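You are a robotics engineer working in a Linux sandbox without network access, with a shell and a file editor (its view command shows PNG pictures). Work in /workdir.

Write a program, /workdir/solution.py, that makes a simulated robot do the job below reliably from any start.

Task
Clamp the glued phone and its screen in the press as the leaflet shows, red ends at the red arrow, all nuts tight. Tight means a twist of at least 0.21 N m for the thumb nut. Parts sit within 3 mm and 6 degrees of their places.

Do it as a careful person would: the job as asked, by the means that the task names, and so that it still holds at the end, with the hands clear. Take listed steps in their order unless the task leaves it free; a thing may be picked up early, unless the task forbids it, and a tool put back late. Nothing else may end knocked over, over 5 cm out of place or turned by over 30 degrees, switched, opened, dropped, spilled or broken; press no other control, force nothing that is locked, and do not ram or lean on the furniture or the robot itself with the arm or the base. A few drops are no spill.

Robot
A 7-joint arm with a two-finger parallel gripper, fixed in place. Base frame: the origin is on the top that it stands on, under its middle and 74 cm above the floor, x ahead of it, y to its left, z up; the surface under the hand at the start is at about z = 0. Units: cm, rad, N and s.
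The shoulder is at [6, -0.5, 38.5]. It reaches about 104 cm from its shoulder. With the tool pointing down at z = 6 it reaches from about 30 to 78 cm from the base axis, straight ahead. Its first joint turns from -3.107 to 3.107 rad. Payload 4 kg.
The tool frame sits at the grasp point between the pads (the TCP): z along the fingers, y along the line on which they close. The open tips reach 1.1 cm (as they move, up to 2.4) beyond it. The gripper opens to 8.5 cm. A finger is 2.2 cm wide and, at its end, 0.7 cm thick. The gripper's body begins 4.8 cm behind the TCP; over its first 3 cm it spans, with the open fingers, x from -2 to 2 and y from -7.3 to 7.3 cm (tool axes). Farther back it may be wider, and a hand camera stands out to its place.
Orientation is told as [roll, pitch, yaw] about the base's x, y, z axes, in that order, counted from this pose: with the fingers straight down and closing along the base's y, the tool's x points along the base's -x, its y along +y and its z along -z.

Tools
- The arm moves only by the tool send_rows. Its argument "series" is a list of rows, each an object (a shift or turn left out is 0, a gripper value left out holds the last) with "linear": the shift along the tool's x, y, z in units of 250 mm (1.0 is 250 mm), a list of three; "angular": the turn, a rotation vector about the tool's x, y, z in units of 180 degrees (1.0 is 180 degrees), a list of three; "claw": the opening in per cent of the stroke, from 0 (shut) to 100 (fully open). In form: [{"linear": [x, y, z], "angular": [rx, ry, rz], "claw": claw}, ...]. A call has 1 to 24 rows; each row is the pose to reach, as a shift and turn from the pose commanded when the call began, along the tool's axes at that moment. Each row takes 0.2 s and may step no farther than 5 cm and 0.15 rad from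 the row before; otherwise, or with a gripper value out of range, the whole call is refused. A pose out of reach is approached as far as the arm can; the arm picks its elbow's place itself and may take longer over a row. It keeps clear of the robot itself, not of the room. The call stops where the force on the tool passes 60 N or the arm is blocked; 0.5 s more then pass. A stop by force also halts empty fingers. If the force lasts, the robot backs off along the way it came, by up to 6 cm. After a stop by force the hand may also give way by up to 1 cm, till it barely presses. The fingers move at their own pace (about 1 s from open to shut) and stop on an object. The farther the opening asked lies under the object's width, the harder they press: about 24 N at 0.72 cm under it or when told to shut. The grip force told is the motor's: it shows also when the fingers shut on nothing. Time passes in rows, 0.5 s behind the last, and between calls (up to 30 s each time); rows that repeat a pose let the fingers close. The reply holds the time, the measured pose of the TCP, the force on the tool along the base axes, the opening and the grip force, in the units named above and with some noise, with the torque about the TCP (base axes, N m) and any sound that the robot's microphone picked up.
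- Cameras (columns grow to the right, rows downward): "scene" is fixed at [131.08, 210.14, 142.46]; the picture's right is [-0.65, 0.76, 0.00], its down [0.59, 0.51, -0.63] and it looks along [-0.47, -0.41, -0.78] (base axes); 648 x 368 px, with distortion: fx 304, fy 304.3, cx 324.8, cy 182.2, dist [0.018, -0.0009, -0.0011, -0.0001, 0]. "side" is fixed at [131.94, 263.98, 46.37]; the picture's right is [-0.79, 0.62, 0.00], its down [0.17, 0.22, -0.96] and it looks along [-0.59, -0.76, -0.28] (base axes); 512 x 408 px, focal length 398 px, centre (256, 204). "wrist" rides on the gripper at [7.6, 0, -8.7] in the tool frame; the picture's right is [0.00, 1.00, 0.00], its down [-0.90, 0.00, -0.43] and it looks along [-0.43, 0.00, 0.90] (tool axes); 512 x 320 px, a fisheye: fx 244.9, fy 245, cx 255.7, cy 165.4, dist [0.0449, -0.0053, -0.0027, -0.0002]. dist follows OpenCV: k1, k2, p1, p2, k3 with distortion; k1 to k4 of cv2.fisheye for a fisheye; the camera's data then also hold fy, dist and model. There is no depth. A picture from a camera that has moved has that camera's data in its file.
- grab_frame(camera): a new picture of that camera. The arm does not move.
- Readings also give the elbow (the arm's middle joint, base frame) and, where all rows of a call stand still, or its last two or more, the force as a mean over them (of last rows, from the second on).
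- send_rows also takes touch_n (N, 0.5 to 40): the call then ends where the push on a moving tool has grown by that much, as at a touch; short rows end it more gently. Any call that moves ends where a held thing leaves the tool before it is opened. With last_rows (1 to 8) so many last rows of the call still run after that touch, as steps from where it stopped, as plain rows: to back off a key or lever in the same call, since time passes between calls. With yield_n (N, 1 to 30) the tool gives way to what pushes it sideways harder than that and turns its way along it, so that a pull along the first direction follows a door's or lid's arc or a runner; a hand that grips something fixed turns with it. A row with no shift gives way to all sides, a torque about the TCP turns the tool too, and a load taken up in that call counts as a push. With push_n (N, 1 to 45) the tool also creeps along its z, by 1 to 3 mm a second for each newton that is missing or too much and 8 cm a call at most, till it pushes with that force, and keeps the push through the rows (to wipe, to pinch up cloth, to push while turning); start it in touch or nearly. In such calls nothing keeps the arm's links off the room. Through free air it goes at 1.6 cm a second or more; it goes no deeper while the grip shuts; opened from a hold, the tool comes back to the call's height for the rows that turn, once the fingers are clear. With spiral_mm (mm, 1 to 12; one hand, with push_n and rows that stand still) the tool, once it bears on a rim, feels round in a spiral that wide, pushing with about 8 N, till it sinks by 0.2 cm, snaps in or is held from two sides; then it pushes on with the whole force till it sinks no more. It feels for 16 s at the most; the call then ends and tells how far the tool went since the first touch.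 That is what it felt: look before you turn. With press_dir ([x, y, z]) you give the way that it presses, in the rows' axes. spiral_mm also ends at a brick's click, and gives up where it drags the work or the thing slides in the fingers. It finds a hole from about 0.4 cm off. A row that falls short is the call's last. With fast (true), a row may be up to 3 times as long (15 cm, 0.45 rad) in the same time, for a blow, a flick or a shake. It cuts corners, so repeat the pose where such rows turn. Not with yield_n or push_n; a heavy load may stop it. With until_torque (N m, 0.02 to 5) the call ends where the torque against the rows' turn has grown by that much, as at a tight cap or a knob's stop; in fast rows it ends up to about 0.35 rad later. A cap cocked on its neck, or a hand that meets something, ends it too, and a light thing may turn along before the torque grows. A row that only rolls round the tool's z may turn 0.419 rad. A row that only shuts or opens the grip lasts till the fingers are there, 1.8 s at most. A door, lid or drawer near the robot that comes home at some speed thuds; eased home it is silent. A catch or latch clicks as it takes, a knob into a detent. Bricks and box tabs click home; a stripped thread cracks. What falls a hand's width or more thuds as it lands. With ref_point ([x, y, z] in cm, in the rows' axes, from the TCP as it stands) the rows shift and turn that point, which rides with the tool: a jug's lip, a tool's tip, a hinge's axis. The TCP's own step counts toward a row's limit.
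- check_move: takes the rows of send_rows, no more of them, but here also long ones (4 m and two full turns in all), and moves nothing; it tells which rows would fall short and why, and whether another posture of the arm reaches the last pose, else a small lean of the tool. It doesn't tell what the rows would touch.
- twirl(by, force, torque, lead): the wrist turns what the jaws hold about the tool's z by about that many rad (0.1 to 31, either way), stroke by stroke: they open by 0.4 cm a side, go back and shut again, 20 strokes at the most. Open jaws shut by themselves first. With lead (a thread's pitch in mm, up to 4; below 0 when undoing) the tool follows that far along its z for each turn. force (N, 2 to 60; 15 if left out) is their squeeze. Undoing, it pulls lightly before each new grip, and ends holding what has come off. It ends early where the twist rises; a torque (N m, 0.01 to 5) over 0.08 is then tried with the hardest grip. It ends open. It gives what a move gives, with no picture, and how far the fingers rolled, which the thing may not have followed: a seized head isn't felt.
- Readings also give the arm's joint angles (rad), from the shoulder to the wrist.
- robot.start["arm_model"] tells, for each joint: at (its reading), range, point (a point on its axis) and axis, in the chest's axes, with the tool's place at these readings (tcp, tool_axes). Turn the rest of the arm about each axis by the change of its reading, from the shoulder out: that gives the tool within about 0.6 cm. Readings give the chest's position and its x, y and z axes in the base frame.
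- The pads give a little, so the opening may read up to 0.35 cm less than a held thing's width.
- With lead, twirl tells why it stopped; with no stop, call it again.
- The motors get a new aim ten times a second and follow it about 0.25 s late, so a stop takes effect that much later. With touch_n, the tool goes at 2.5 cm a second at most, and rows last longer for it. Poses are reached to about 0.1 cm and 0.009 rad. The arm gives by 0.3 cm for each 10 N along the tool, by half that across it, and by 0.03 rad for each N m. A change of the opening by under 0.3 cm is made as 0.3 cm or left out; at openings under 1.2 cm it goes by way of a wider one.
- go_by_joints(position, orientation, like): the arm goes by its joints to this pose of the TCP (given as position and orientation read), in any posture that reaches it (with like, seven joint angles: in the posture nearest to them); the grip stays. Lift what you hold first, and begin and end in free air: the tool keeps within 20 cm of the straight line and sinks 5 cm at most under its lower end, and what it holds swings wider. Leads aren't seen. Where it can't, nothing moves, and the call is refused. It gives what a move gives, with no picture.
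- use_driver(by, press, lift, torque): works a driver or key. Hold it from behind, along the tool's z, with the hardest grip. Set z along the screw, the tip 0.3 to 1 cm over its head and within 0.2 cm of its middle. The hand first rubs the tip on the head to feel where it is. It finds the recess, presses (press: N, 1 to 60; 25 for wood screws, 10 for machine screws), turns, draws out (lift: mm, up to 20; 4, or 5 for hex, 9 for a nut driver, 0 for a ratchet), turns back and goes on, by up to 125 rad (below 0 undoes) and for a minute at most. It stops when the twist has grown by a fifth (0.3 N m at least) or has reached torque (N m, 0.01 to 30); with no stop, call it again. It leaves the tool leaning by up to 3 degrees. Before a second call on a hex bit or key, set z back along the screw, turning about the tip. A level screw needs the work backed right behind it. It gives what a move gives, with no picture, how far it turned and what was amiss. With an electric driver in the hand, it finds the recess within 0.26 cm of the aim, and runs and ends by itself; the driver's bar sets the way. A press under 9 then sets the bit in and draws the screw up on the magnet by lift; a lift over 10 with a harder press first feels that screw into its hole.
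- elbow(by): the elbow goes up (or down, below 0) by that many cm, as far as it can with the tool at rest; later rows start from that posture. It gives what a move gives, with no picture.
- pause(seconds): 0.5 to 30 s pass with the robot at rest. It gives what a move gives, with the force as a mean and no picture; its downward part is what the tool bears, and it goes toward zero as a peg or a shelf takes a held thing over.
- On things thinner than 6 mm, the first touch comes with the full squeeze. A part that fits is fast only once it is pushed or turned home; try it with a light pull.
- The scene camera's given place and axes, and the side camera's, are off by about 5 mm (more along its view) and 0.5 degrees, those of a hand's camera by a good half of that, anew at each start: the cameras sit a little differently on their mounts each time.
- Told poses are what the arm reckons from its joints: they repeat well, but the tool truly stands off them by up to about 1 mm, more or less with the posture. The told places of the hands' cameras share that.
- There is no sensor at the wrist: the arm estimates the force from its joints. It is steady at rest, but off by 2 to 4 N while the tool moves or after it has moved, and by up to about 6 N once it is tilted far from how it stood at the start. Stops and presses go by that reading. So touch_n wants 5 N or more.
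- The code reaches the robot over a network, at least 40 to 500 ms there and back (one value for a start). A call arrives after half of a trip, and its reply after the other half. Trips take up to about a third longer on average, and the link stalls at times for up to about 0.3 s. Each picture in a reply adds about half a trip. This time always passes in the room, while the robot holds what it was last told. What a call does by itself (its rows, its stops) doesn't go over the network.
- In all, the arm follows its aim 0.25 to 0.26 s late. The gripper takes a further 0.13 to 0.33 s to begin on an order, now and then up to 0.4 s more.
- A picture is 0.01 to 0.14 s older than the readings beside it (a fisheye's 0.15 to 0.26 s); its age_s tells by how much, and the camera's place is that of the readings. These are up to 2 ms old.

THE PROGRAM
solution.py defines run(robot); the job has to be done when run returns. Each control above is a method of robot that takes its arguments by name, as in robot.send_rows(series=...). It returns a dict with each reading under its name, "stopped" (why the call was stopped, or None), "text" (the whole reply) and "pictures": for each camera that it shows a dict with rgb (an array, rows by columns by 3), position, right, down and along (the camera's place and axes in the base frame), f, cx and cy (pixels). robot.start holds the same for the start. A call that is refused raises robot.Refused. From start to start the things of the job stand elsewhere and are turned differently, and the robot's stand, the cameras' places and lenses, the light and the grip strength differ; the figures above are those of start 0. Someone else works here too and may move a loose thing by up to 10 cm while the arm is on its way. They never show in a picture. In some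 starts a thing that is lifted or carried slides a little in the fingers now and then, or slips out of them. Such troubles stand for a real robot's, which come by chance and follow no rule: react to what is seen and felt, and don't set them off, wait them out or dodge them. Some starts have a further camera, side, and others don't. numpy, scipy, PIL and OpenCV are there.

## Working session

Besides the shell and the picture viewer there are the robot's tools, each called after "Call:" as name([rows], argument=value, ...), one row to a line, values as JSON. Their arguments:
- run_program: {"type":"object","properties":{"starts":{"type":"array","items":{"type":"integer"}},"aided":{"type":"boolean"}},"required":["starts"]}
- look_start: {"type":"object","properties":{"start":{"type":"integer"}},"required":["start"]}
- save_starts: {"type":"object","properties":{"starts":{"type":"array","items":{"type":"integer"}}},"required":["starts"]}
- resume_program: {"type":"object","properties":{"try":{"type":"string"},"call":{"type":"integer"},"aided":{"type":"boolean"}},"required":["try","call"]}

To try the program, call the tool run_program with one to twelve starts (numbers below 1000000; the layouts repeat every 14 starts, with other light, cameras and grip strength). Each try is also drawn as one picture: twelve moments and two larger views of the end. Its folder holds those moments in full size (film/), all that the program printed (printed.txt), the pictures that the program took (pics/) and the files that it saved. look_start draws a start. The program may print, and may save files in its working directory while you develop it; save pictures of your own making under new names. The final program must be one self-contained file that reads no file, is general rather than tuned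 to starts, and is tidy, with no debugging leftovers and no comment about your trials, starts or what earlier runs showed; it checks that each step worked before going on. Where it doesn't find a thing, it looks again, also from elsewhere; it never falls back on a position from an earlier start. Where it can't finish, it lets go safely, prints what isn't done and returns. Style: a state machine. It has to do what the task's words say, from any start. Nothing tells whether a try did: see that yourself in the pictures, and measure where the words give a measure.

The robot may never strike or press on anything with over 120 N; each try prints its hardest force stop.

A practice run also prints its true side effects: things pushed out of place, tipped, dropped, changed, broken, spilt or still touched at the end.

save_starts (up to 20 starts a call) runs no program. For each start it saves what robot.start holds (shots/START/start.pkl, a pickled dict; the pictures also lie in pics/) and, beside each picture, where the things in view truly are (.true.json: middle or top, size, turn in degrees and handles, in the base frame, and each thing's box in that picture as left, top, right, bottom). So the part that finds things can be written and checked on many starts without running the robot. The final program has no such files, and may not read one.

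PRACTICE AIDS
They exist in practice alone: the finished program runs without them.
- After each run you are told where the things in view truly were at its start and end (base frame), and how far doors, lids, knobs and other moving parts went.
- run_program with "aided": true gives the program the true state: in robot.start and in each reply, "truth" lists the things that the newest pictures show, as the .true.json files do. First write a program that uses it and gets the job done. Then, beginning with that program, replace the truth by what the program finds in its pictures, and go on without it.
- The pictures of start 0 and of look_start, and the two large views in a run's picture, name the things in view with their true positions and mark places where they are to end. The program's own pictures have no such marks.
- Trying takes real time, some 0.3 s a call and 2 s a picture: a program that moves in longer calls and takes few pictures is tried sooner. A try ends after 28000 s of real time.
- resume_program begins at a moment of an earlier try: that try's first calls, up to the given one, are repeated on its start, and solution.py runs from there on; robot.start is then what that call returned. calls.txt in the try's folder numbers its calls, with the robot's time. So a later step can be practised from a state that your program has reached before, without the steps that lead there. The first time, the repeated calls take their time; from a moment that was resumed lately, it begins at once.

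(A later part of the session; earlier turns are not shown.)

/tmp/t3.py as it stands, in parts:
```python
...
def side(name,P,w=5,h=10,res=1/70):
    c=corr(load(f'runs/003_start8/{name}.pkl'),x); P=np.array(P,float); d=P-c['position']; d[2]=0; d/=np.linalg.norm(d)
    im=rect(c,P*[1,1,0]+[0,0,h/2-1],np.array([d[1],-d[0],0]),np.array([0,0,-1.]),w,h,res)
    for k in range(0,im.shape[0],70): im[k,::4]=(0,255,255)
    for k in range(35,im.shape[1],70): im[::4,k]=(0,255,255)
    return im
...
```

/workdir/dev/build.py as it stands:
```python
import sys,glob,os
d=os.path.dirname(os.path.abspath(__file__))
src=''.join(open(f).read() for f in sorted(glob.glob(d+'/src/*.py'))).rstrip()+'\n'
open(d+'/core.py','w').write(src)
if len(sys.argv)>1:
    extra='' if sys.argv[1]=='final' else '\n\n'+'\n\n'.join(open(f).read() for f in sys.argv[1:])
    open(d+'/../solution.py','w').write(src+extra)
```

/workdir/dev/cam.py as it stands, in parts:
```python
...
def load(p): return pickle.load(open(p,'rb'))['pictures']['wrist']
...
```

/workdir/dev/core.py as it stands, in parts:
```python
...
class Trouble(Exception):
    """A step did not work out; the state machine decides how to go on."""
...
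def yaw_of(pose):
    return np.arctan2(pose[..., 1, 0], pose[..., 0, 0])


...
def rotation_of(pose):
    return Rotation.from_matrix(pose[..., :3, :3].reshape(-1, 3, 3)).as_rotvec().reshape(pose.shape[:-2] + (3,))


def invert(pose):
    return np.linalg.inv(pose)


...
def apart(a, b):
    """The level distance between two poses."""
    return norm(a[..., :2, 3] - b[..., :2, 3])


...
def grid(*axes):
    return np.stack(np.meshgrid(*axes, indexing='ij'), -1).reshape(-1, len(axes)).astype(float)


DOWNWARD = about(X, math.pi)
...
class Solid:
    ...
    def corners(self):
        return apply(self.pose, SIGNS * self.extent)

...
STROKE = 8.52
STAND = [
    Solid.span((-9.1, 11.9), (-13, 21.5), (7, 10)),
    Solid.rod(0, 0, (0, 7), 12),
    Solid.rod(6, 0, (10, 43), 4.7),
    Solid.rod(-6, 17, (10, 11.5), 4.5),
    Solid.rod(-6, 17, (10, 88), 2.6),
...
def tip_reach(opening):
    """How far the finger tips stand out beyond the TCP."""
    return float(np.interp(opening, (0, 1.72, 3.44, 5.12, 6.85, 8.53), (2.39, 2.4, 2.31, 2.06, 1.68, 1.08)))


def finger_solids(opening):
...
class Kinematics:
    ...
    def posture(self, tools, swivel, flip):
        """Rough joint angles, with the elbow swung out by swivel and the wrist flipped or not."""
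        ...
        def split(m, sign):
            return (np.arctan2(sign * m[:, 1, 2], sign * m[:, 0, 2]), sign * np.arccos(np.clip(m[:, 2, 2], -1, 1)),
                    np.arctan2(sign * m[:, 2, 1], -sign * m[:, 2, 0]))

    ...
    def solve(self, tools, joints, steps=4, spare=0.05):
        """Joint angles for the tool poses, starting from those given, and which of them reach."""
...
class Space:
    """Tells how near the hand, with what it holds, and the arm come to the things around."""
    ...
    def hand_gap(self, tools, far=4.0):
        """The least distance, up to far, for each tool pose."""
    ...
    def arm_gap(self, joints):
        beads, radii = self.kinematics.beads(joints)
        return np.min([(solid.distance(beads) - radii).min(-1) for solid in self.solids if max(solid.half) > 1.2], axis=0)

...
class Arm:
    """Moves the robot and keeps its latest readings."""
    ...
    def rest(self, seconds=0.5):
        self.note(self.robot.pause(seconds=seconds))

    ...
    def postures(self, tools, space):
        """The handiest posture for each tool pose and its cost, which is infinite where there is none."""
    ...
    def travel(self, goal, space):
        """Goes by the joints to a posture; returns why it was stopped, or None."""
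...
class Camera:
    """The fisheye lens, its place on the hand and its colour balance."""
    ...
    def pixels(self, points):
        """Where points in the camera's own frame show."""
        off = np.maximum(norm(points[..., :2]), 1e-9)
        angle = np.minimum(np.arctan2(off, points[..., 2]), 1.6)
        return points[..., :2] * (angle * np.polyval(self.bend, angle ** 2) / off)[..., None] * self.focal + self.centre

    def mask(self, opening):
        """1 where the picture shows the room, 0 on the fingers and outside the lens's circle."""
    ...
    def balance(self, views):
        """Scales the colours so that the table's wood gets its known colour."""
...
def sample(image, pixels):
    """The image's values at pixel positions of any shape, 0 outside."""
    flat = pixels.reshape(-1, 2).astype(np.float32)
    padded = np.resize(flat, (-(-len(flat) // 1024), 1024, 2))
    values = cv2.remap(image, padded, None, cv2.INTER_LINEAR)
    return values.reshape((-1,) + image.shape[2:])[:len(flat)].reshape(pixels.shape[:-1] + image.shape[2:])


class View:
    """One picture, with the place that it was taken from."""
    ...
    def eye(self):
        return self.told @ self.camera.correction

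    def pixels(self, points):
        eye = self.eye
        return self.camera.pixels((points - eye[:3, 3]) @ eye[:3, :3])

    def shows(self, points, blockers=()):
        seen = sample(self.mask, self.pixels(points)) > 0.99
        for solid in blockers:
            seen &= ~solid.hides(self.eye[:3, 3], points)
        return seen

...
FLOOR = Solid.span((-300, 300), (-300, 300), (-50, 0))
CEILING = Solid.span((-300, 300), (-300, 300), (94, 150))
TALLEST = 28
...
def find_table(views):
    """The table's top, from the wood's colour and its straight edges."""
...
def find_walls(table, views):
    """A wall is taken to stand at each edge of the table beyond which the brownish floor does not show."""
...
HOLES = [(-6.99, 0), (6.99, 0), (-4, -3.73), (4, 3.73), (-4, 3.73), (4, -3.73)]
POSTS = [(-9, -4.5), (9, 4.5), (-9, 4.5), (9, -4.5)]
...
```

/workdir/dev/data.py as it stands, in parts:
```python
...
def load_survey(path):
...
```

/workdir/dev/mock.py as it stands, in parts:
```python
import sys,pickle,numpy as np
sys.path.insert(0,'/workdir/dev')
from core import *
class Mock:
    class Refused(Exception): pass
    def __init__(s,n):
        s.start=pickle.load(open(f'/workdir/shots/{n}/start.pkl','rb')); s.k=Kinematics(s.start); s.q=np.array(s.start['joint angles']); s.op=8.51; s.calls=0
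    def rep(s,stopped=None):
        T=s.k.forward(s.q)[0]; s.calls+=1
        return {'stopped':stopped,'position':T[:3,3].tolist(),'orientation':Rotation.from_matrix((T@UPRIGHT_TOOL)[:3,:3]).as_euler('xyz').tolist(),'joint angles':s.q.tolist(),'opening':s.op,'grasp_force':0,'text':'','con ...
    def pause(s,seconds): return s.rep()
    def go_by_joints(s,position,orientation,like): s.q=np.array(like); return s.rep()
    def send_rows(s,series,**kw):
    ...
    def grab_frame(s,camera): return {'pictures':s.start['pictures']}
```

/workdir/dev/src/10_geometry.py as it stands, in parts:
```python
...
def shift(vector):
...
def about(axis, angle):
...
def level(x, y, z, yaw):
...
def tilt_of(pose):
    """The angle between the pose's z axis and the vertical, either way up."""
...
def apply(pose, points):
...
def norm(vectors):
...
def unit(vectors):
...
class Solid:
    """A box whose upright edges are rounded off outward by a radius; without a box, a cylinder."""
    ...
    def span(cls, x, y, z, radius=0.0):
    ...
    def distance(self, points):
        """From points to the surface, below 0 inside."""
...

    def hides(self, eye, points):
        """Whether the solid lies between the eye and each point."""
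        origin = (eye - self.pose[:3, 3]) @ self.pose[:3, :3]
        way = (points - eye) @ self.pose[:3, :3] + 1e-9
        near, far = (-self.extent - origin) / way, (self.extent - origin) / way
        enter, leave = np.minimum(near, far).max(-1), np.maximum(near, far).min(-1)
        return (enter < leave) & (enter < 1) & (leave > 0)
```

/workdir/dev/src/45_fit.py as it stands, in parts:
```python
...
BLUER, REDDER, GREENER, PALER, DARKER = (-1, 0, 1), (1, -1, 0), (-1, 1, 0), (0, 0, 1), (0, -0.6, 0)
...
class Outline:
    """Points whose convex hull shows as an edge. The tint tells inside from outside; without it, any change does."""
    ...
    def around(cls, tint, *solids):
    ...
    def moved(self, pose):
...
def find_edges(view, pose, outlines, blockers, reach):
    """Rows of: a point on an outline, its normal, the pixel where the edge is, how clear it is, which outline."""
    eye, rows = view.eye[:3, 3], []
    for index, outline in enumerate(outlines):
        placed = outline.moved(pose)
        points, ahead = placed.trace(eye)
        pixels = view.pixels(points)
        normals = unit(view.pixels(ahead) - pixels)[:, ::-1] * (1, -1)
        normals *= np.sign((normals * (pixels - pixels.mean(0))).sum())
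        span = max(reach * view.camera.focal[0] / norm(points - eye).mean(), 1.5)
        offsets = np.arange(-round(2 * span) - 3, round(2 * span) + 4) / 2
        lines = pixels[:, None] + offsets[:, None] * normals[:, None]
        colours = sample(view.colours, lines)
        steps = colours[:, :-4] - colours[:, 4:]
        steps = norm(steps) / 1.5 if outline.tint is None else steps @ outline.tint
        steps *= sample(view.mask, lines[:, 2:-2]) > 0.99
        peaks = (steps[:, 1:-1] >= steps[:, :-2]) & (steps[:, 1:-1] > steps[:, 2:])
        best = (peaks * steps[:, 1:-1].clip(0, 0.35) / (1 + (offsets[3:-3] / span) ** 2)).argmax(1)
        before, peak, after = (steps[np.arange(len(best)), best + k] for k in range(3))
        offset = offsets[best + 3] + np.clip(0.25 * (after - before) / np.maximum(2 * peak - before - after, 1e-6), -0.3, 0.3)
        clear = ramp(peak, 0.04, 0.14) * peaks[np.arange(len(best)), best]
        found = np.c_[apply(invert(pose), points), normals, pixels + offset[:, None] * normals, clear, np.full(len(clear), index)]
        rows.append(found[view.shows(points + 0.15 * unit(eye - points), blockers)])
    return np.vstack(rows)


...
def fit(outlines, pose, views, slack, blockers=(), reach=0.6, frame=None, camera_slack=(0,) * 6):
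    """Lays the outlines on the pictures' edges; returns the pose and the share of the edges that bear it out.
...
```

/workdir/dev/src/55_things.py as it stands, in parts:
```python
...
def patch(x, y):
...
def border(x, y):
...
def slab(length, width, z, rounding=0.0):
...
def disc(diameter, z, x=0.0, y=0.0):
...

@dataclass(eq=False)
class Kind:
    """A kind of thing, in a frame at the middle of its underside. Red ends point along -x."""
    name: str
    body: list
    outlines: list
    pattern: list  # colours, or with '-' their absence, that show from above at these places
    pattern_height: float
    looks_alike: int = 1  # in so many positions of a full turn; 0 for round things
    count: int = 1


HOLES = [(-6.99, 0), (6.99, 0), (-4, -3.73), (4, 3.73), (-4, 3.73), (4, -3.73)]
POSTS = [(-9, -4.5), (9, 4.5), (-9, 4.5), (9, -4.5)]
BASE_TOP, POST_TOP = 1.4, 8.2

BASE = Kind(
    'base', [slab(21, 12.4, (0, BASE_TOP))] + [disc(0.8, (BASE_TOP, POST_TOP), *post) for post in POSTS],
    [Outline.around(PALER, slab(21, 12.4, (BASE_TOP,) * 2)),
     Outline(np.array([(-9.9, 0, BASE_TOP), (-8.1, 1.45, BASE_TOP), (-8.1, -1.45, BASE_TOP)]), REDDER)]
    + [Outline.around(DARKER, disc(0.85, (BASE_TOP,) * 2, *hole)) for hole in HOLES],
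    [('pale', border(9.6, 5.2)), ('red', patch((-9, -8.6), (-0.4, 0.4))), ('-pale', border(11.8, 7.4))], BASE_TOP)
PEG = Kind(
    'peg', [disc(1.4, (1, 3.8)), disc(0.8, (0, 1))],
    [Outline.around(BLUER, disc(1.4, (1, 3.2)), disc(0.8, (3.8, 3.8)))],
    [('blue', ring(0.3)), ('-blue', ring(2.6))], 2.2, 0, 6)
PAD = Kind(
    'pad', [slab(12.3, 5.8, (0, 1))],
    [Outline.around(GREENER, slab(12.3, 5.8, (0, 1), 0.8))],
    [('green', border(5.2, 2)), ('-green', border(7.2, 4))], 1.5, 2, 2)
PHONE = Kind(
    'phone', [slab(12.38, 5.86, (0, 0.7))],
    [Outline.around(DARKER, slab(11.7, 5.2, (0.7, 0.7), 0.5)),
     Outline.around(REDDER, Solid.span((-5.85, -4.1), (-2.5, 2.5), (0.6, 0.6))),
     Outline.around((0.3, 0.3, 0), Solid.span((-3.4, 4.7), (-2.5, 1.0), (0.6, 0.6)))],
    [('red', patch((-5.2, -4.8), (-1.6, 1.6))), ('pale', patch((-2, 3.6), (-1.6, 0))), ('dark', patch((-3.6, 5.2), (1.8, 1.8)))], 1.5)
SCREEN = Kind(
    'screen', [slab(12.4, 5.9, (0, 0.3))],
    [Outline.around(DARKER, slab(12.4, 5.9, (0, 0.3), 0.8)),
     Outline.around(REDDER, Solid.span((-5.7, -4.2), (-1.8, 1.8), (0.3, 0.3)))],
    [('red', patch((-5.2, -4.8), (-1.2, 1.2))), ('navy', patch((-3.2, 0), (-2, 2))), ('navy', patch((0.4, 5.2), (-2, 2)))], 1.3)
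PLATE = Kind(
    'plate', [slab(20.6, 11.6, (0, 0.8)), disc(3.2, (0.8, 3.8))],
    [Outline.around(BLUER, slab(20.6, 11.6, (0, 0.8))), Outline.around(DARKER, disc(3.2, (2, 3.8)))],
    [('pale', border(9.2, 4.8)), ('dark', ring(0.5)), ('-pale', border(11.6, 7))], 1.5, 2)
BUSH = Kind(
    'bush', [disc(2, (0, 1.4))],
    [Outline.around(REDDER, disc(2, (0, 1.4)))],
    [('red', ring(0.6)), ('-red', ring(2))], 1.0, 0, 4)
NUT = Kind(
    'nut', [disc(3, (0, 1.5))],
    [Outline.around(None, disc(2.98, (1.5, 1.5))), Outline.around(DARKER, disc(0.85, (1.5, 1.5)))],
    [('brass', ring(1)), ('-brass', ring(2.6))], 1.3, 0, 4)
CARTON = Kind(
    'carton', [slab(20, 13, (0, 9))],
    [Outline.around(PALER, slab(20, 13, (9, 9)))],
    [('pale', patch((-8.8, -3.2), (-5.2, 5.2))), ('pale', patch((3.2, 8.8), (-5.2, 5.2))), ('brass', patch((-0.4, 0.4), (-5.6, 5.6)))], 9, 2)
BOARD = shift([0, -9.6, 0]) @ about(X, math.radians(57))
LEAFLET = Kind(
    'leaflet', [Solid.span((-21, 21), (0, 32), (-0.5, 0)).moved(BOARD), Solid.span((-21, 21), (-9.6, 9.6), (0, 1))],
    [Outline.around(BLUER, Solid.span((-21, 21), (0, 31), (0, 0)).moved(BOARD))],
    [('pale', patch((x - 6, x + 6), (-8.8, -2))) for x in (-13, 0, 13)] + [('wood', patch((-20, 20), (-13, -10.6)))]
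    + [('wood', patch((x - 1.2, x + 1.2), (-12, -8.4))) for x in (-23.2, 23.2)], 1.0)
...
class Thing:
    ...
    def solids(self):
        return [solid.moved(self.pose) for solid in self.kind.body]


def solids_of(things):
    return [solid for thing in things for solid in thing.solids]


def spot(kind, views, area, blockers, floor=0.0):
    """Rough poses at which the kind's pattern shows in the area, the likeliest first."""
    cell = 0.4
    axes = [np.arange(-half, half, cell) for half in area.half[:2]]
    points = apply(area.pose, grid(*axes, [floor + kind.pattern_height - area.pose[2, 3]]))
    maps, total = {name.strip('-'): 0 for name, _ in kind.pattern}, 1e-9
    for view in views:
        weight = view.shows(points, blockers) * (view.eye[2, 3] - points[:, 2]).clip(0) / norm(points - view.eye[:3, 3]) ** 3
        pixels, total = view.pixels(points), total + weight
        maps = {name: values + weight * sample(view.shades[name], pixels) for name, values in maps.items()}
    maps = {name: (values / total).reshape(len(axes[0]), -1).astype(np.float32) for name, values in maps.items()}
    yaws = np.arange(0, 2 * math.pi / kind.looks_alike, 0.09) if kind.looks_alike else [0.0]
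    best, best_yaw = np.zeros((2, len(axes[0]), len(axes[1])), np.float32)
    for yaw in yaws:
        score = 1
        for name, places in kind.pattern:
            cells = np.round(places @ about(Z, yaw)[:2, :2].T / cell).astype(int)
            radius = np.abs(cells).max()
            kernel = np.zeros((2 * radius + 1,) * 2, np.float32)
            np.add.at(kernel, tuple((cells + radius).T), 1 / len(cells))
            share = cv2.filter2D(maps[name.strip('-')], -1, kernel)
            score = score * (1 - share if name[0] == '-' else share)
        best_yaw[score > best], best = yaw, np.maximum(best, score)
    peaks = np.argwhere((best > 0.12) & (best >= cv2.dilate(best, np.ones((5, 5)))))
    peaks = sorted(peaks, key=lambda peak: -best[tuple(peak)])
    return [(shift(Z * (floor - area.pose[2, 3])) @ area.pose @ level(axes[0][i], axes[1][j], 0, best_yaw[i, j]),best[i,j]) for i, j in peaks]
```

View /workdir/tmp/a.png

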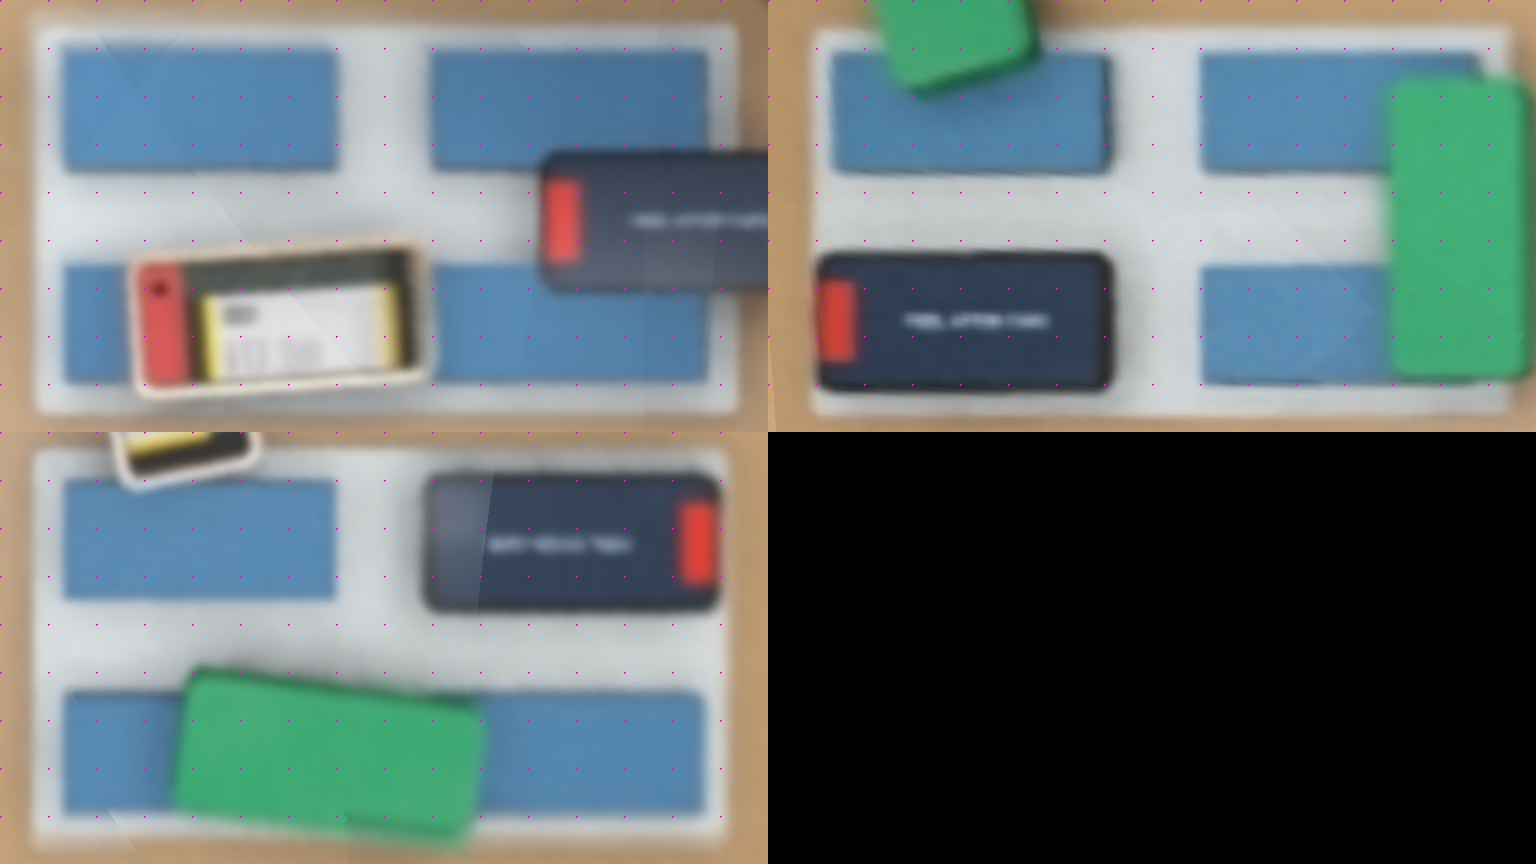

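```bash
cd /workdir && python3 - <<'E'
p='dev/src/10_geometry.py'; s=open(p).read()
a=s.index("    def hides(self")
s=s[:a]+'''    def hides(self, eye, points):
        """Whether the solid lies between the eye and each point; its own surface it does not hide."""
        origin = (eye - self.pose[:3, 3]) @ self.pose[:3, :3]
        way = (points - eye) @ self.pose[:3, :3] + 1e-9
        extent = self.extent - 0.06
        near, far = (-extent - origin) / way, (extent - origin) / way
        enter, leave = np.minimum(near, far).max(-1), np.maximum(near, far).min(-1)
        if not any(self.half[:2]):
            square = (way[..., :2] ** 2).sum(-1)
            middle = -(way[..., :2] @ origin[:2]) / square
            depth = np.sqrt(np.maximum(middle ** 2 - (origin[:2] @ origin[:2] - extent[0] ** 2) / square, 0))
            enter, leave = np.maximum(enter, middle - depth), np.minimum(leave, middle + depth)
        return (enter < leave) & (enter < 1) & (leave > 0)


'''
open(p,'w').write(s)
p='dev/src/45_fit.py'; s=open(p).read()
s=s.replace("view.shows(points + 0.15 * unit(eye - points), blockers)","view.shows(points, blockers)")
open(p,'w').write(s)
p='dev/src/55_things.py'; s=open(p).read()
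s=s.replace("'peg', [disc(1.4, (1, 3.8)), disc(0.8, (0, 1))]","'peg', [disc(1.4, (1, 3.3)), disc(0.8, (0, 3.8))]")
s=s.replace("BOARD = shift([0, -9.6, 0]) @ about(X, math.radians(57))","""RACK = Kind(
    'rack', [slab(11.8, 7.3, (0, 1.5))],
    [Outline.around(PALER, slab(11.8, 7.3, (1.5, 1.5)))],
    [('pale', border(5.2, 2.8)), ('wood', border(7.2, 4.8))], 1.5, 2)
RISERS = [Solid.span(sorted((2 * x, 13.4 * x)), sorted((2 * y, 7 * y)), (0.6, 1.2)) for x in (-1, 1) for y in (-1, 1)]
TRAY = Kind(
    'tray', [slab(29.4, 16.4, (0, 0.6))] + RISERS,
    [Outline.around(BLUER, slab(29.4, 16.4, (0, 0.6)))],
    [('-wood', border(13.6, 7.2)), ('navy', border(11, 4.4)), ('wood', border(16, 9.6))], 0.6, 2)
BOARD = shift([0, -9.6, 0.45]) @ about(X, math.pi / 3)""")
s=s.replace("Solid.span((-21, 21), (0, 32), (-0.5, 0))","Solid.span((-21, 21), (0, 30), (-0.5, 0))").replace("(-21, 21), (0, 31), (0, 0)","(-21, 21), (0, 29.7), (0, 0)")
s=s.replace("""    pattern_height: float
    looks_alike: int = 1  # in so many positions of a full turn; 0 for round things
    count: int = 1
""","""    pattern_height: float
    looks_alike: int = 1  # in so many positions of a full turn; 0 for round things
    count: int = 1
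    width: float = 0.0  # between the fingers
    tip_height: float = 0.0  # of the finger tips over the underside

    @property
    def is_round(self):
        return self.looks_alike == 0

    @property
    def middle(self):
        return self.body[0].pose[:3, 3]
""")
s=s.replace("2.2, 0, 6)","2.2,\n    looks_alike=0, count=6, width=1.4, tip_height=1.6)")
s=s.replace("1.5, 2, 2)","1.5,\n    looks_alike=2, count=2, width=5.8, tip_height=0.2)")
s=s.replace("(1.8, 1.8)))], 1.5)","(1.8, 1.8)))], 1.5,\n    width=5.86, tip_height=0.12)")
s=s.replace("(-2, 2)))], 1.3)","(-2, 2)))], 1.3,\n    width=5.9, tip_height=-0.02)")
s=s.replace("('-pale', border(11.6, 7))], 1.5, 2)","('-pale', border(11.6, 7))], 1.5,\n    looks_alike=2, width=3.2, tip_height=1.7)")
s=s.replace("1.0, 0, 4)","1.0,\n    looks_alike=0, count=4, width=2.0, tip_height=0.3)")
s=s.replace("1.3, 0, 4)","1.3,\n    looks_alike=0, count=4, width=3.0, tip_height=0.3)")
s=s.replace("], 9, 2)","], 9,\n    looks_alike=2)").replace("4.8))], 1.5, 2)","4.8))], 1.5,\n    looks_alike=2)").replace("9.6))], 0.6, 2)","9.6))], 0.6,\n    looks_alike=2)")
s=s.replace('''

@dataclass(eq=False)
class Thing:''','''

FLATS = (PAD, PHONE, SCREEN)
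FIXTURES = (LEAFLET, CARTON, BASE, TRAY, RACK)
PARTS = (PLATE, PAD, PHONE, SCREEN, NUT, BUSH, PEG)


@dataclass(eq=False)
class Thing:''')
s=s.replace('''        return [solid.moved(self.pose) for solid in self.kind.body]
''','''        return [solid.moved(self.pose) for solid in self.kind.body]

    @property
    def middle(self):
        return apply(self.pose, [self.kind.middle])[0]

    @property
    def is_lying(self):
        return self.kind.is_round and tilt_of(self.pose) > 0.8

    @property
    def slack(self):
        """How far a rough pose may be off, in the base's axes."""
        if self.is_lying:
            return 1, 1, 0.3, 0.05, 0.05, 0.3
        if self.kind in FLATS or self.kind is PLATE:
            return 1, 1, 0.8, 0.15, 0.15, 0.1
        return 1, 1, 0.05, 0, 0, 0.1

    def measured(self, views, blockers, reach):
        """The thing as the pictures show it, and how well they bear that out."""
        pose, support = fit(self.kind.outlines, self.pose, views, self.slack, blockers, reach, shift(self.middle))
        return Thing(self.kind, pose), support

    def toppled(self):
        """The ways in which a round thing may lie on its side here."""
        x, y, floor = self.pose[:3, 3]
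        yaws = np.arange(0, 2 * math.pi if self.kind is PEG else math.pi, math.pi / 6)
        return [Thing(self.kind, level(x, y, floor + self.kind.width / 2, yaw) @ about(Y, math.pi / 2) @ shift(-self.kind.middle))
                for yaw in yaws]
''')
s=s.replace("    return [(shift(Z * (floor - area.pose[2, 3])) @ area.pose @ level(axes[0][i], axes[1][j], 0, best_yaw[i, j]),best[i,j]) for i, j in peaks]",
"    frame = shift(Z * (floor - area.pose[2, 3])) @ area.pose\n    return [(Thing(kind, frame @ level(axes[0][i], axes[1][j], 0, best_yaw[i, j])), best[i, j]) for i, j in peaks]")
s=s.replace('"""Rough poses at which the kind\'s pattern shows in the area, the likeliest first."""','"""Things at the rough poses where the kind\'s pattern shows in the area, with its score, the likeliest first."""')
s=s.rstrip()+'''


def locate(kind, views, area, blockers, others, floor=0.0):
    """The things of a kind that the pictures show in the area, apart from the others, the surest first."""
    candidates = []
    for rough, score in spot(kind, views, area, blockers, floor)[:2 * kind.count + 3]:
        foot = rough.pose[:3, 3] + 0.3 * Z
        if kind.is_round and any(solid.distance(foot) < 0 for solid in solids_of(others)):
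            continue
        near = sorted(views, key=lambda view: norm(view.eye[:3, 3] - foot) + 200 * ~view.shows(rough.middle, blockers))[:4]
        thing, support = rough.measured(near, blockers, 0.8 if kind.is_round else 1.5)
        if kind.is_round and support < 0.8:
            lying, other = max((lying.measured(near, blockers, 0.8) for lying in rough.toppled()), key=lambda pair: pair[1])
            if other > support + 0.15:
                thing, support = lying, other
        if support > (0.5 if kind in PARTS else 0.3):
            candidates.append((score * support, thing))
    found = [other for other in others if other.kind is kind]
    known = len(found)
    for _, thing in sorted(candidates, key=lambda pair: -pair[0]):
        if all(norm(thing.middle - other.middle) > max(0.9 * kind.width, 1) for other in found):
            found.append(thing)
    return found[known:kind.count]


'''
open(p,'w').write(s)
E
cat > tmp/t10.py <<'E'
from data import *
from layouts import truth as ltruth
import time,sys
NAMES={'base':'press base','peg':'stop peg','pad':'silicone pad','phone':'glued phone','screen':'new screen','plate':'clear press plate','bush':'spring bush','nut':'thumb nut'}
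for path in sorted(glob.glob('/workdir/runs/01*/survey.pkl'))[int(sys.argv[1])::2]:
    cam,views,truth=load_survey(path); name=path.split('/')[-2]; truth=ltruth(int(name.split('start')[1]))
    t0=time.time(); table=find_table(views); bl=list(STAND); out=[]; things=[]
    for kind in FIXTURES+PARTS:
        c=locate(kind,views,table,bl,things); ts=[t for t in truth if t['name']==NAMES.get(kind.name)]; things+=c
        if kind in (LEAFLET,CARTON): bl+=solids_of(c)
        if kind is BASE and c: fit(BASE.outlines,c[0].pose,views[1:],(1,1,0.05,0,0,.1),bl,camera_slack=(.3,.3,.6,.01,.01,.01),reach=1.2)
        o=f'{kind.name}'+('' if len(c)==kind.count else f'!{len(c)}')+'L'*sum(t.is_lying for t in c)
        if len(ts)==kind.count and c:
            d=np.array([[np.hypot(*(p.pose[:2,3]-t['centre'][:2])) for t in ts] for p in c]); o+=f' {d.min(1).max():.1f}'
            if kind in FLATS: t=ts[d[0].argmin()]; o+=f"(z{c[0].middle[2]-t['centre'][2]:.1f} t{np.degrees(tilt_of(c[0].pose))-t['tilt']:.0f})"
        out.append(o)
    print(name[4:],' '.join(out[2:] if out[:2]==['leaflet','carton'] else out),f'{time.time()-t0:.0f}s',flush=True)
E
python3 dev/build.py && export OMP_NUM_THREADS=1 OPENBLAS_NUM_THREADS=1 && (./py tmp/t10.py 0 > tmp/o0 2>&1 & ./py tmp/t10.py 1 > tmp/o1 2>&1; wait; cat tmp/o0 tmp/o1)
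```

```text
start0 leaflet!0 carton base 0.5 tray rack plate 0.0 pad 0.1(z0.2 t3) phone 0.1(z-0.1 t1) screen 0.1(z-0.2 t2) nut bushLL 0.7 peg 0.2 28s
start10 base 0.4 tray rack plate 0.2 pad 0.1(z0.4 t1) phone 0.2(z0.0 t3) screen 0.4(z-0.1 t1) nut bush 0.3 peg 0.2 19s
start2 base 0.2 tray rack plate 0.1 pad 0.3(z0.1 t3) phone 0.3(z0.0 t2) screen 0.3(z-0.3 t-1) nut bushL 0.7 peg 0.1 26s
start5 base 0.4 tray rack plate 0.1 pad 0.2(z0.2 t4) phone 0.2(z-0.3 t-3) screen 0.1(z-0.0 t2) nut bushL peg 0.2 31s
start7 leaflet carton!0 base 0.3 tray rack plate 0.1 pad 0.1(z0.2 t4) phone 0.1(z0.0 t1) screen 0.0(z-0.0 t-2) nut bush 0.1 peg 0.2 23s
start9 base 0.4 tray rack plate 0.1 pad 0.2(z0.3 t5) phone 0.1(z-0.0 t-8) screen 0.2(z-0.1 t1) nut bushLLL 0.7 peg 0.2 25s
start13 base 0.2 tray rack plate 0.0 pad 0.1(z0.2 t1) phone 0.2(z-0.0 t2) screen 0.1(z-0.0 t1) nut bush peg 0.1 34s
start19 base!0 tray rack plate 0.4 pad 0.5(z-0.8 t1) phone 0.3(z-0.8 t-1) screen 0.7(z-0.6 t1) nut!3L bush!1 peg!4 0.7 37s
start28 base 0.6 tray rack plate 0.0 pad 0.1(z0.2 t4) phone 0.2(z0.1 t1) screen 0.1(z-0.1 t1) nut bush 0.1 peg 0.2 34s
start4 base 0.4 tray rack plate 0.1 pad 0.1(z0.2 t4) phone 0.1(z0.0 t1) screen 0.0(z0.1 t1) nut 0.1 bushL 0.8 peg 0.2 36s
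start1 leaflet!0 carton base!0 tray rack plate!0 pad 0.4(z-0.7 t1) phone 0.3(z-0.5 t1) screen 0.5(z-0.7 t2) nut!0 bush!1 0.5 peg!2 0.9 31s
start11 base 0.4 tray rack plate 0.1 pad 0.2(z0.2 t4) phone 0.2(z0.1 t4) screen 0.4(z-0.3 t1) nut bush 0.1 peg 0.1 24s
start3 base 0.2 tray rack plate 0.1 pad 0.1(z-0.1 t0) phone 0.3(z-0.2 t3) screen 0.1(z-0.3 t2) nut bushL 0.8 peg 0.3 28s
start6 base 0.1 tray rack plate 0.0 pad 0.1(z-0.0 t2) phone 0.2(z0.1 t0) screen 0.0(z-0.5 t5) nut bushLLL 0.8 peg 0.1 26s
start8 base 0.4 tray rack plate 0.2 pad 0.2(z0.3 t2) phone 0.2(z-0.1 t3) screen 0.1(z0.1 t-1) nut bushL 0.5 peg 0.2 24s
start12 leaflet!0 carton base 0.6 tray rack plate 0.1 pad 0.1(z0.2 t4) phone 0.1(z-0.3 t4) screen 0.1(z-0.2 t3) nut bushL 0.7 peg 0.2 40s
start16 base 0.2 tray rack plate 0.1 pad 0.1(z0.2 t2) phone 0.1(z0.1 t2) screen 0.2(z-0.0 t-0) nut bush 0.1 peg 0.1 38s
start21 base 0.8 tray rack plate 0.0 pad 0.2(z0.4 t4) phone 0.3(z-0.3 t7) screen 0.2(z-0.1 t-1) nut bushLL 0.7 peg 0.1 40s
start29 base 0.3 tray rack plate 0.1 pad 0.1(z0.2 t-1) phone 0.1(z0.1 t1) screen 0.1(z0.0 t1) nut bush 0.2 peg 0.1 36s
```

```bash
cd /workdir && python3 - <<'E'
p='dev/src/55_things.py'; s=open(p).read()
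s=s.replace("('red', patch((-9, -8.6), (-0.4, 0.4)))","('red', patch((-9.4, -8.2), (-0.8, 0.8)))")
s=s.replace("peaks = np.argwhere((best > 0.12)","peaks = np.argwhere((best > 0.08)")
s=s.replace("if kind.is_round and support < 0.8:","if kind.is_round and support < 0.8 and fallen:")
s=s.replace("others, floor=0.0):","others, floor=0.0, fallen=False):")
open(p,'w').write(s)
E
cat > dev/src/60_bench.py <<'E'
# ---------------------------------------------------------------------------- what is known of the bench

HEADROOM = 4.3  # the arm travels higher than anything small that may stand about
CAMERA_SLACK = (0.3, 0.3, 0.6, 0.01, 0.01, 0.01)


class Bench:
    """Takes the pictures and keeps what they tell of the room, the loose things and the press."""

    def __init__(self, arm):
        self.arm = arm
        self.camera = Camera(arm.robot.start['pictures']['wrist'], arm.pose)
        self.table, self.walls = None, []
        self.things = []
        self.seated = []  # the parts in the press, posed in the base's frame
        self.viewpoints = []

    def every(self, *kinds):
        return [thing for thing in self.things if thing.kind in kinds]

    @property
    def base(self):
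        return self.every(BASE)[0]

    @property
    def stack(self):
        return [Thing(part.kind, self.base.pose @ part.pose) for part in self.seated]

    def blockers(self):
        """What may stand in the way of a look."""
        return STAND + solids_of(self.every(LEAFLET, CARTON) + self.stack)

    def obstacles(self, without=None):
        return STAND + self.walls + [CEILING] + solids_of([thing for thing in self.things + self.stack if thing is not without])

    def airspace(self, load=()):
        floor = HEADROOM if self.every(LEAFLET) else TALLEST
        solids = [solid for solid in self.obstacles() if solid.corners()[:, 2].max() > floor]
        return Space(self.arm.kinematics, solids + [FLOOR.moved(shift(Z * floor))], self.arm.opening, load)

    def look(self):
        self.arm.rest()
        picture = self.arm.robot.grab_frame(camera='wrist')['pictures']['wrist']
        return View(self.camera, picture, self.arm.pose, self.arm.opening)

    def look_from(self, tools, costs):
        """Takes a picture from the best of these tool poses, given what each costs besides its posture."""
        space = self.airspace()
        clear = np.isfinite(costs) & (space.hand_gap(tools) > 2)
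        order = np.flatnonzero(clear)[np.argsort(costs[clear])][:80]
        if not len(order):
            raise Trouble('there is no free place to look from')
        joints, strain = self.arm.postures(tools[order], space)
        best = np.argmin(strain + costs[order])
        if not np.isfinite(strain[best]):
            raise Trouble('no place to look from is in reach')
        self.arm.travel(joints[best], space)
        return self.look()

    def look_at(self, point, distance, bearing):
        """A picture of the point from about that distance, with the camera on about that side."""
        yaw, pitch, farther = grid(np.arange(-6, 6) * math.pi / 6, (-0.9, -0.6, -0.3, 0, 0.3, 0.6), (1, 1.4, 2)).T
        aim = apply(self.camera.mount, np.multiply.outer(distance * farther, (0, -0.1, 1)))
        tools = shift(point) @ about(Z, bearing + yaw) @ DOWNWARD @ about(Y, pitch) @ shift(-aim)
        eyes = (tools @ self.camera.mount)[:, :3, 3]
        hidden = np.array([any(solid.hides(eye, point + Z) for solid in self.blockers()) for eye in eyes])
        slant = np.arccos(unit(eyes - point)[:, 2])
        return self.look_from(tools, np.abs(yaw) + 2 * np.maximum(0, slant - 0.45) + 2 * (farther - 1) + 5 * hidden)

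    def look_around(self):
        """Three pictures from high up, which tell where the table and the walls are."""
        x, y = self.arm.pose[:2, 3] - self.arm.kinematics.shoulder[:2]
        azimuth = np.clip(math.atan2(y, x), -1, 1)
        x, y = self.arm.kinematics.shoulder[:2] + 42 * np.array([math.cos(azimuth), math.sin(azimuth)])
        views = [self.look_from((level(x, y, 42, azimuth + yaw) @ DOWNWARD)[None], np.zeros(1))
                 for yaw in np.array([2, 0, -2]) * math.copysign(1, self.arm.joints[6])]
        self.camera.balance(views)
        self.measure_room(views)
        return views

    def measure_room(self, views):
        self.table = find_table(views)
        self.walls = find_walls(self.table, views)

    def next_view(self, views):
        """A picture from where most is to be seen that these views leave out; None if little is left."""
        shoulder = self.arm.kinematics.shoulder * (1, 1, 0)
        cells = grid(np.arange(-100, 120, 6), np.arange(-110, 110, 6), [0])
        cells = cells[(self.table.distance(cells) < 3) & (norm(cells - shoulder) < 110) & (STAND[1].distance(cells) > 1)]
        cells[::3, 2] = 9
        blockers = self.blockers()

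        def quality(eye):
            local = apply(invert(eye), cells)
            seen = sample(self.camera.mask(STROKE), self.camera.pixels(local))
            for solid in blockers:
                seen *= ~solid.hides(eye[:3, 3], cells)
            return seen * np.minimum(1, 50 ** 2 * eye[2, 3] / norm(local) ** 3)

        radius, azimuth, yaw, pitch = grid((32, 46, 60, 72), np.arange(-2.1, 2.2, 0.3), np.arange(-2, 2.1), (0, 0.45, -0.45)).T
        tools = shift(shoulder + 34 * Z) @ about(Z, azimuth) @ shift(np.outer(radius, X)) @ about(Z, yaw) @ DOWNWARD @ about(Y, pitch)
        tools = tools[self.table.distance(tools[:, :3, 3] * (1, 1, 0)) < 5]
        for earlier in self.viewpoints[-12:]:
            tools = tools[apart(tools, earlier) > 8]
        have = sum(quality(view.eye) for view in views) + np.zeros(len(cells))
        gains = np.array([np.minimum(quality(eye), np.maximum(0, 2 - have)) @ np.exp(-have) for eye in tools @ self.camera.mount])
        if gains.max(initial=0) < 8:
            return None
        view = self.look_from(tools, -2.5 * np.log(gains + 1e-3))
        self.viewpoints.append(view.tool)
        return view

    def calibrate(self, views):
        """Finds the base and, from its holes and edges, how the camera sits on the hand."""
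        results, before = [], self.camera.correction
        for rough, score in spot(BASE, views, self.table, self.blockers())[:4]:
            self.camera.correction = np.eye(4)
            pose, support = fit(BASE.outlines, rough.pose, views, rough.slack, self.blockers(), 1.5, camera_slack=CAMERA_SLACK)
            results.append((support > 0.7, score, pose, self.camera.correction))
        found, _, pose, correction = max(results, key=lambda result: result[:2], default=(False,) * 4)
        self.camera.correction = correction if found else before
        if not found:
            raise Trouble('the base is not to be seen')
        self.things = [thing for thing in self.things if thing.kind is not BASE] + [Thing(BASE, pose)]

    def take_stock(self, kinds, views, area, **options):
        """Looks for those things of these kinds that are not yet known."""
        for kind in kinds:
            if self.missing(kind):
                self.things += locate(kind, views, area, self.blockers(), self.things + self.stack, **options)

    def missing(self, kind):
        return kind.count - sum(thing.kind is kind for thing in self.things + self.seated)

    def follow(self, thing, views):
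        """Measures a loose thing anew; returns whether the pictures show it about where it was."""
        blockers = self.blockers() + self.base.solids[1:]
        seen, support = thing.measured(views, blockers, 0.9)
        if support > 0.55:
            thing.pose = seen.pose
        return support > 0.55

    def follow_press(self, view, load=()):
        """Measures the base, with the parts in it, anew; returns whether it is about where it was."""
        outlines = BASE.outlines + [outline.moved(part.pose) for part in self.seated for outline in part.kind.outlines
                                    if part.kind not in FLATS]
        blockers = self.blockers() + self.base.solids + list(load)
        pose, support = fit(outlines, self.base.pose, [view], (0.5, 0.5, 0.05, 0, 0, 0.03), blockers, 0.5)
        if support > 0.5:
            self.base.pose = pose
        return support > 0.5


E
cat > dev/src/70_plan.py <<'E'
# ---------------------------------------------------------------------------- choosing grasps

LEANS = np.radians(np.arange(-60, 61, 12))
SPINS = np.arange(24) * math.pi / 12
LOOK_BACK = 11  # so far before a grasp the hand stops for its first picture
OPEN_BY, RELEASE_BY = 1.9, 0.9


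def way_out(tools):
    """The hand comes to a part, and leaves with it, half way between its own axis and the vertical."""
    return unit(Z - tools[..., :3, 2])


def leaning(kind, leans):
    """Tool poses whose fingers close on the z axis with their lowest corner at z = 0."""
    across = -1.1 * np.clip(leans / 0.8, -1, 1)
    rise = (1.1 - np.abs(across)) * np.abs(np.sin(leans))
    tips = np.outer(across, X) + tip_reach(kind.width) * Z
    return shift(np.outer(rise, Z)) @ DOWNWARD @ about(Y, leans) @ shift(-tips)


def grasps(thing):
    """Tool poses that grip the thing as it lies, and how awkward each is."""
    kind, stance = thing.kind, thing.pose @ shift(Z * thing.kind.tip_height)
    spins, offsets = ((0, math.pi), (0, -1.5, 1.5, -3, 3, -4.5, 4.5)) if kind in FLATS else (SPINS, (0,))
    if thing.is_lying:
        x, y, z = thing.middle
        stance = level(x, y, z - kind.width / 2 + 0.15, math.atan2(thing.pose[1, 2], thing.pose[0, 2]))
        spins, offsets = (0, math.pi), (0.7,) if kind is PEG else (-0.3, 0, 0.3)
    spin, offset, lean = grid(spins, offsets, LEANS).T
    return stance @ shift(np.outer(offset, X)) @ about(Z, spin) @ leaning(kind, lean), 0.6 * np.abs(offset) + 3 * lean ** 2


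def alike(kind, poses):
    """All the poses in which the kind lies as it does in those given."""
    spins = SPINS if kind.is_round else np.arange(kind.looks_alike) * math.pi
    variants = about(Z, spins)
    if kind in (BUSH, NUT):
        variants = np.r_[variants, variants @ shift(2 * kind.middle) @ about(X, math.pi)]
    return (np.reshape(poses, (-1, 1, 4, 4)) @ variants).reshape(-1, 4, 4)


@dataclass
class Move:
    """A tool pose to work at, the posture from which the hand comes to it, and the part's pose there."""
    cost: float
    tool: np.ndarray = None
    joints: np.ndarray = None
    part: np.ndarray = None


class Planner:
    """Weighs up the ways to take a part and to set it down."""

    def __init__(self, arm, bench):
        self.arm, self.bench = arm, bench

    def rate(self, tools, starts, opening, floor, without=None):
        """For each tool pose the posture at the start of the straight way to it, and the cost of going there.

        The finger tips may go down to the floor, and so are not kept off what lies lower.
        """
        kinematics = self.arm.kinematics
        solids = [solid for solid in self.bench.obstacles(without) if solid.corners()[:, 2].max() > floor + 0.3]
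        space = Space(kinematics, solids, opening)
        body = np.vstack([solid.corners() for solid in space.hand[4:]])
        low = (tools[:, 2, :3] @ body.T).min(1) + tools[:, 2, 3]
        costs = np.where((low > floor + 1.2) & (tools[:, 2, 2] < -0.4), 0.0, np.inf)
        joints = np.zeros((len(tools), 7))
        usable = np.isfinite(costs)
        joints[usable], costs[usable] = self.arm.postures(tools[usable], space)
        usable = np.isfinite(costs)
        if usable.any():
            tools, starts = tools[usable], starts[usable]
            gap = np.min([space.hand_gap(tools + share * (starts - tools), 2.0) for share in (0, 0.12, 0.3, 0.6, 1)], axis=0)
            joints[usable], reached = kinematics.solve(starts, joints[usable], steps=6)
            fine = reached & (gap > 0.2) & (space.arm_gap(joints[usable]) > 0.5)
            costs[usable] += np.where(fine, 1.5 * np.maximum(0, 1.5 - gap) ** 2, np.inf)
        return joints, costs

    def picks(self, thing, tried=()):
        """The ways to take the thing, the best first."""
        tools, awkward = grasps(thing)
        starts = shift(LOOK_BACK * way_out(tools)) @ tools
        floor = thing.middle[2] - (thing.kind.width / 2 if thing.is_lying else thing.kind.middle[2])
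        joints, costs = self.rate(tools, starts, thing.kind.width + OPEN_BY, floor, thing)
        for tool in tried:
            costs += 4 * (norm(tools[:, :3, 3] - tool[:3, 3]) + 3 * norm(rotation_of(invert(tool) @ tools)) < 1.2)
        costs += awkward
        return [Move(costs[i], tools[i], joints[i], thing.pose) for i in np.argsort(costs) if np.isfinite(costs[i])]

    def placing(self, kind, held, goals, height, without=None, extra=0.0):
        """The best way to set a part, held so, down on one of the goals, coming from where its underside is that high."""
        tools = goals @ invert(held)
        floor = (apply(goals[0], kind.body[0].corners())[:, 2].min() if tilt_of(goals[0]) > 0.8
                 else apply(goals[0], [kind.middle])[0, 2] - kind.middle[2])
        tips = np.vstack([solid.corners() for solid in finger_solids(kind.width)[:2]])
        lifts = np.clip(floor - 0.1 - (tools[:, 2, :3] @ tips.T).min(1) - tools[:, 2, 3], 0, None)
        tools = shift(np.outer(lifts, Z)) @ tools
        joints, costs = self.rate(tools, shift(Z * (height - floor)) @ tools, kind.width + RELEASE_BY, floor, without)
        costs += extra + 3 * tilt_of(tools) ** 2 + np.where(lifts < (1.2 if kind in (BUSH, NUT) else 0.3), lifts, np.inf)
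        best = np.argmin(costs)
        return Move(costs[best], tools[best], joints[best], shift(Z * lifts[best]) @ goals[best])

    def seating(self, kind, held, seat, without=None):
        goals = alike(kind, self.bench.base.pose @ seat)
        upright = tilt_of(goals @ invert(held)) < 0.12
        return self.placing(kind, held, goals, POST_TOP + 1.6, without, np.where(upright | (kind is not NUT), 0, np.inf))

    def parking(self, kind, held, near):
        """The best way to set a part down on a free and handy spot of the table, to take it anew there."""
        shoulder = self.arm.kinematics.shoulder * (1, 1, 0)
        radius, azimuth = grid(np.arange(32, 67, 3), np.arange(-1.8, 1.8, 0.07)).T
        spots = shoulder + radius[:, None] * about(Z, azimuth)[:, :3, 0]
        room = np.min([solid.distance(spots + 0.5 * Z) for solid in self.bench.obstacles()], axis=0)
        edge = (self.bench.table.extent[:2] - np.abs(apply(invert(self.bench.table.pose), spots)[:, :2])).min(1)
        room = np.minimum(room, edge - 3) - max(norm(kind.body[0].extent[:2]), 2.5)
        costs = np.where(room > 0.8, 0.02 * norm(spots - near) + 0.4 * np.maximum(0, 4 - room), np.inf)
        best = Move(np.inf)
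        for index in np.argsort(costs)[:12]:
            if costs[index] < best.cost:
                goals = alike(kind, shift(spots[index])) if kind.is_round else shift(spots[index]) @ about(Z, SPINS)
                move = self.placing(kind, held, goals, HEADROOM + 2.2, extra=costs[index])
                best = min(best, move, key=lambda option: option.cost)
        return best

    def best_pick(self, thing, seat, tried=()):
        """The best way to take the thing, counting what it then costs to seat it or, failing that, to park it."""
        best, parked = Move(np.inf), 12.0
        for pick in self.picks(thing, tried)[:24]:
            if pick.cost >= best.cost:
                break
            onward = self.seating(thing.kind, invert(pick.tool) @ thing.pose, seat, thing).cost
            pick.cost += min(onward, parked)
            best = min(best, pick, key=lambda option: option.cost)
        return best


E
cat > tmp/t13.py <<'E'
from data import *
from mock import Mock
import time,sys
for path in sorted(glob.glob('/workdir/runs/01*/survey.pkl'))[int(sys.argv[1])::2]:
    name=path.split('/')[-2]; n=int(name.split('start')[1])
    cam,views,truth=load_survey(path); arm=Arm(Mock(n)); b=Bench(arm); b.camera=cam; t0=time.time()
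    b.measure_room(views); b.calibrate(views[1:]); b.take_stock(FIXTURES+PARTS,views[1:],b.table)
    print(name,'walls',len(b.walls),{k.name:b.missing(k) for k in FIXTURES+PARTS if b.missing(k)},f'{time.time()-t0:.0f}s',flush=True)
    if n<14: pickle.dump((b.table,b.walls,[(t.kind.name,t.pose) for t in b.things]),open(f'/workdir/tmp/bench{n}.pkl','wb'))
E
python3 dev/build.py && export OMP_NUM_THREADS=1 OPENBLAS_NUM_THREADS=1 && (./py tmp/t13.py 0 > tmp/o0 2>&1 & ./py tmp/t13.py 1 > tmp/o1 2>&1; wait; cat tmp/o0 tmp/o1)
```

```text
010_start0 walls 2 {} 30s
010_start10 walls 2 {} 22s
010_start2 walls 2 {} 23s
010_start5 walls 2 {} 24s
010_start7 walls 2 {'carton': 1} 24s
010_start9 walls 2 {} 26s
011_start13 walls 1 {} 36s
011_start19 walls 2 {} 35s
011_start28 walls 2 {} 34s
011_start4 walls 2 {} 27s
010_start1 walls 2 {} 26s
010_start11 walls 3 {'nut': 1} 21s
010_start3 walls 2 {'carton': 1} 27s
010_start6 walls 2 {} 24s
010_start8 walls 2 {} 23s
011_start12 walls 2 {} 37s
011_start16 walls 2 {} 36s
011_start21 walls 2 {} 32s
011_start29 walls 2 {} 33s
```

```bash
cd /workdir && cat > tmp/t14.py <<'E'
from data import *
from mock import Mock
import time,sys
K={k.name:k for k in FIXTURES+PARTS}
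STEPS=[(PEG,shift([x,y,.4])) for x,y in HOLES]+[(PAD,shift(Z*1.4)),(PHONE,shift(Z*2.4)),(SCREEN,shift(Z*3.05)),(PAD,shift(Z*3.35)),(PLATE,shift(Z*4.3))]+[(BUSH,shift([x,y,5.1])) for x,y in POSTS]+[(NUT,shift([x,y,7.5])) for x,y in POSTS]
for n in range(14)[int(sys.argv[1])::2]:
    arm=Arm(Mock(n)); b=Bench(arm); b.table,b.walls,th=pickle.load(open(f'/workdir/tmp/bench{n}.pkl','rb')); b.things=[Thing(K[k],p) for k,p in th]; pl=Planner(arm,b); t0=time.time(); out=[]
    for t in b.things:
        if t.kind in FLATS and tilt_of(t.pose)<.075: t.pose=level(*t.pose[:2,3],round(t.pose[2,3]/1.2)*1.2,yaw_of(t.pose))
    for kind,seat in STEPS:
        if not b.every(kind): continue
        t=min(b.every(kind),key=lambda t:abs(np.hypot(t.pose[0,3]-6,t.pose[1,3])-48)); m=pl.best_pick(t,seat); r=np.hypot(t.pose[0,3]-6,t.pose[1,3])
        if m.tool is None: out.append(f'{kind.name} r{r:.0f} NOPICK')
        else:
            held=invert(m.tool)@t.pose; s=pl.seating(kind,held,seat,t); o=''
            if s.cost>12: o=' park' if np.isfinite(pl.parking(kind,held,t.middle).cost) else ' NOPARK'
            if o or m.cost>3: out.append(f'{kind.name} r{r:.0f} l{np.degrees(tilt_of(m.tool)):.0f} c{m.cost:.0f}{o}')
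        b.things.remove(t); b.seated.append(Thing(kind,seat@shift(Z*(-1.1 if kind is NUT else 0))))
    print('L',n,'; '.join(out),f'{time.time()-t0:.0f}s',flush=True)
E
export OMP_NUM_THREADS=1 OPENBLAS_NUM_THREADS=1 && (./py tmp/t14.py 0 > tmp/o0 2>&1 & ./py tmp/t14.py 1 > tmp/o1 2>&1; wait; cat tmp/o0 tmp/o1)
```

```text
L 0  24s
L 2 screen r95 NOPICK 25s
L 4 phone r24 l24 c14 park; screen r26 l36 c18 park; nut r50 l0 c12 park; nut r43 l0 c12 park 24s
L 6 phone r20 l36 c5; screen r24 l40 c16 park; nut r52 l0 c12 park 28s
L 8 phone r25 NOPICK 29s
L 10  24s
L 12 peg r91 l36 c4 19s
L 1 pad r86 NOPICK 24s
L 3  28s
L 5 peg r10 l36 c4; nut r47 l0 c12 park 23s
L 7 peg r79 l36 c4; nut r62 l0 c12 park 26s
L 9 pad r86 NOPICK 27s
L 11 pad r94 NOPICK 24s
L 13 peg r94 l48 c5; plate r92 l48 c4 17s
```

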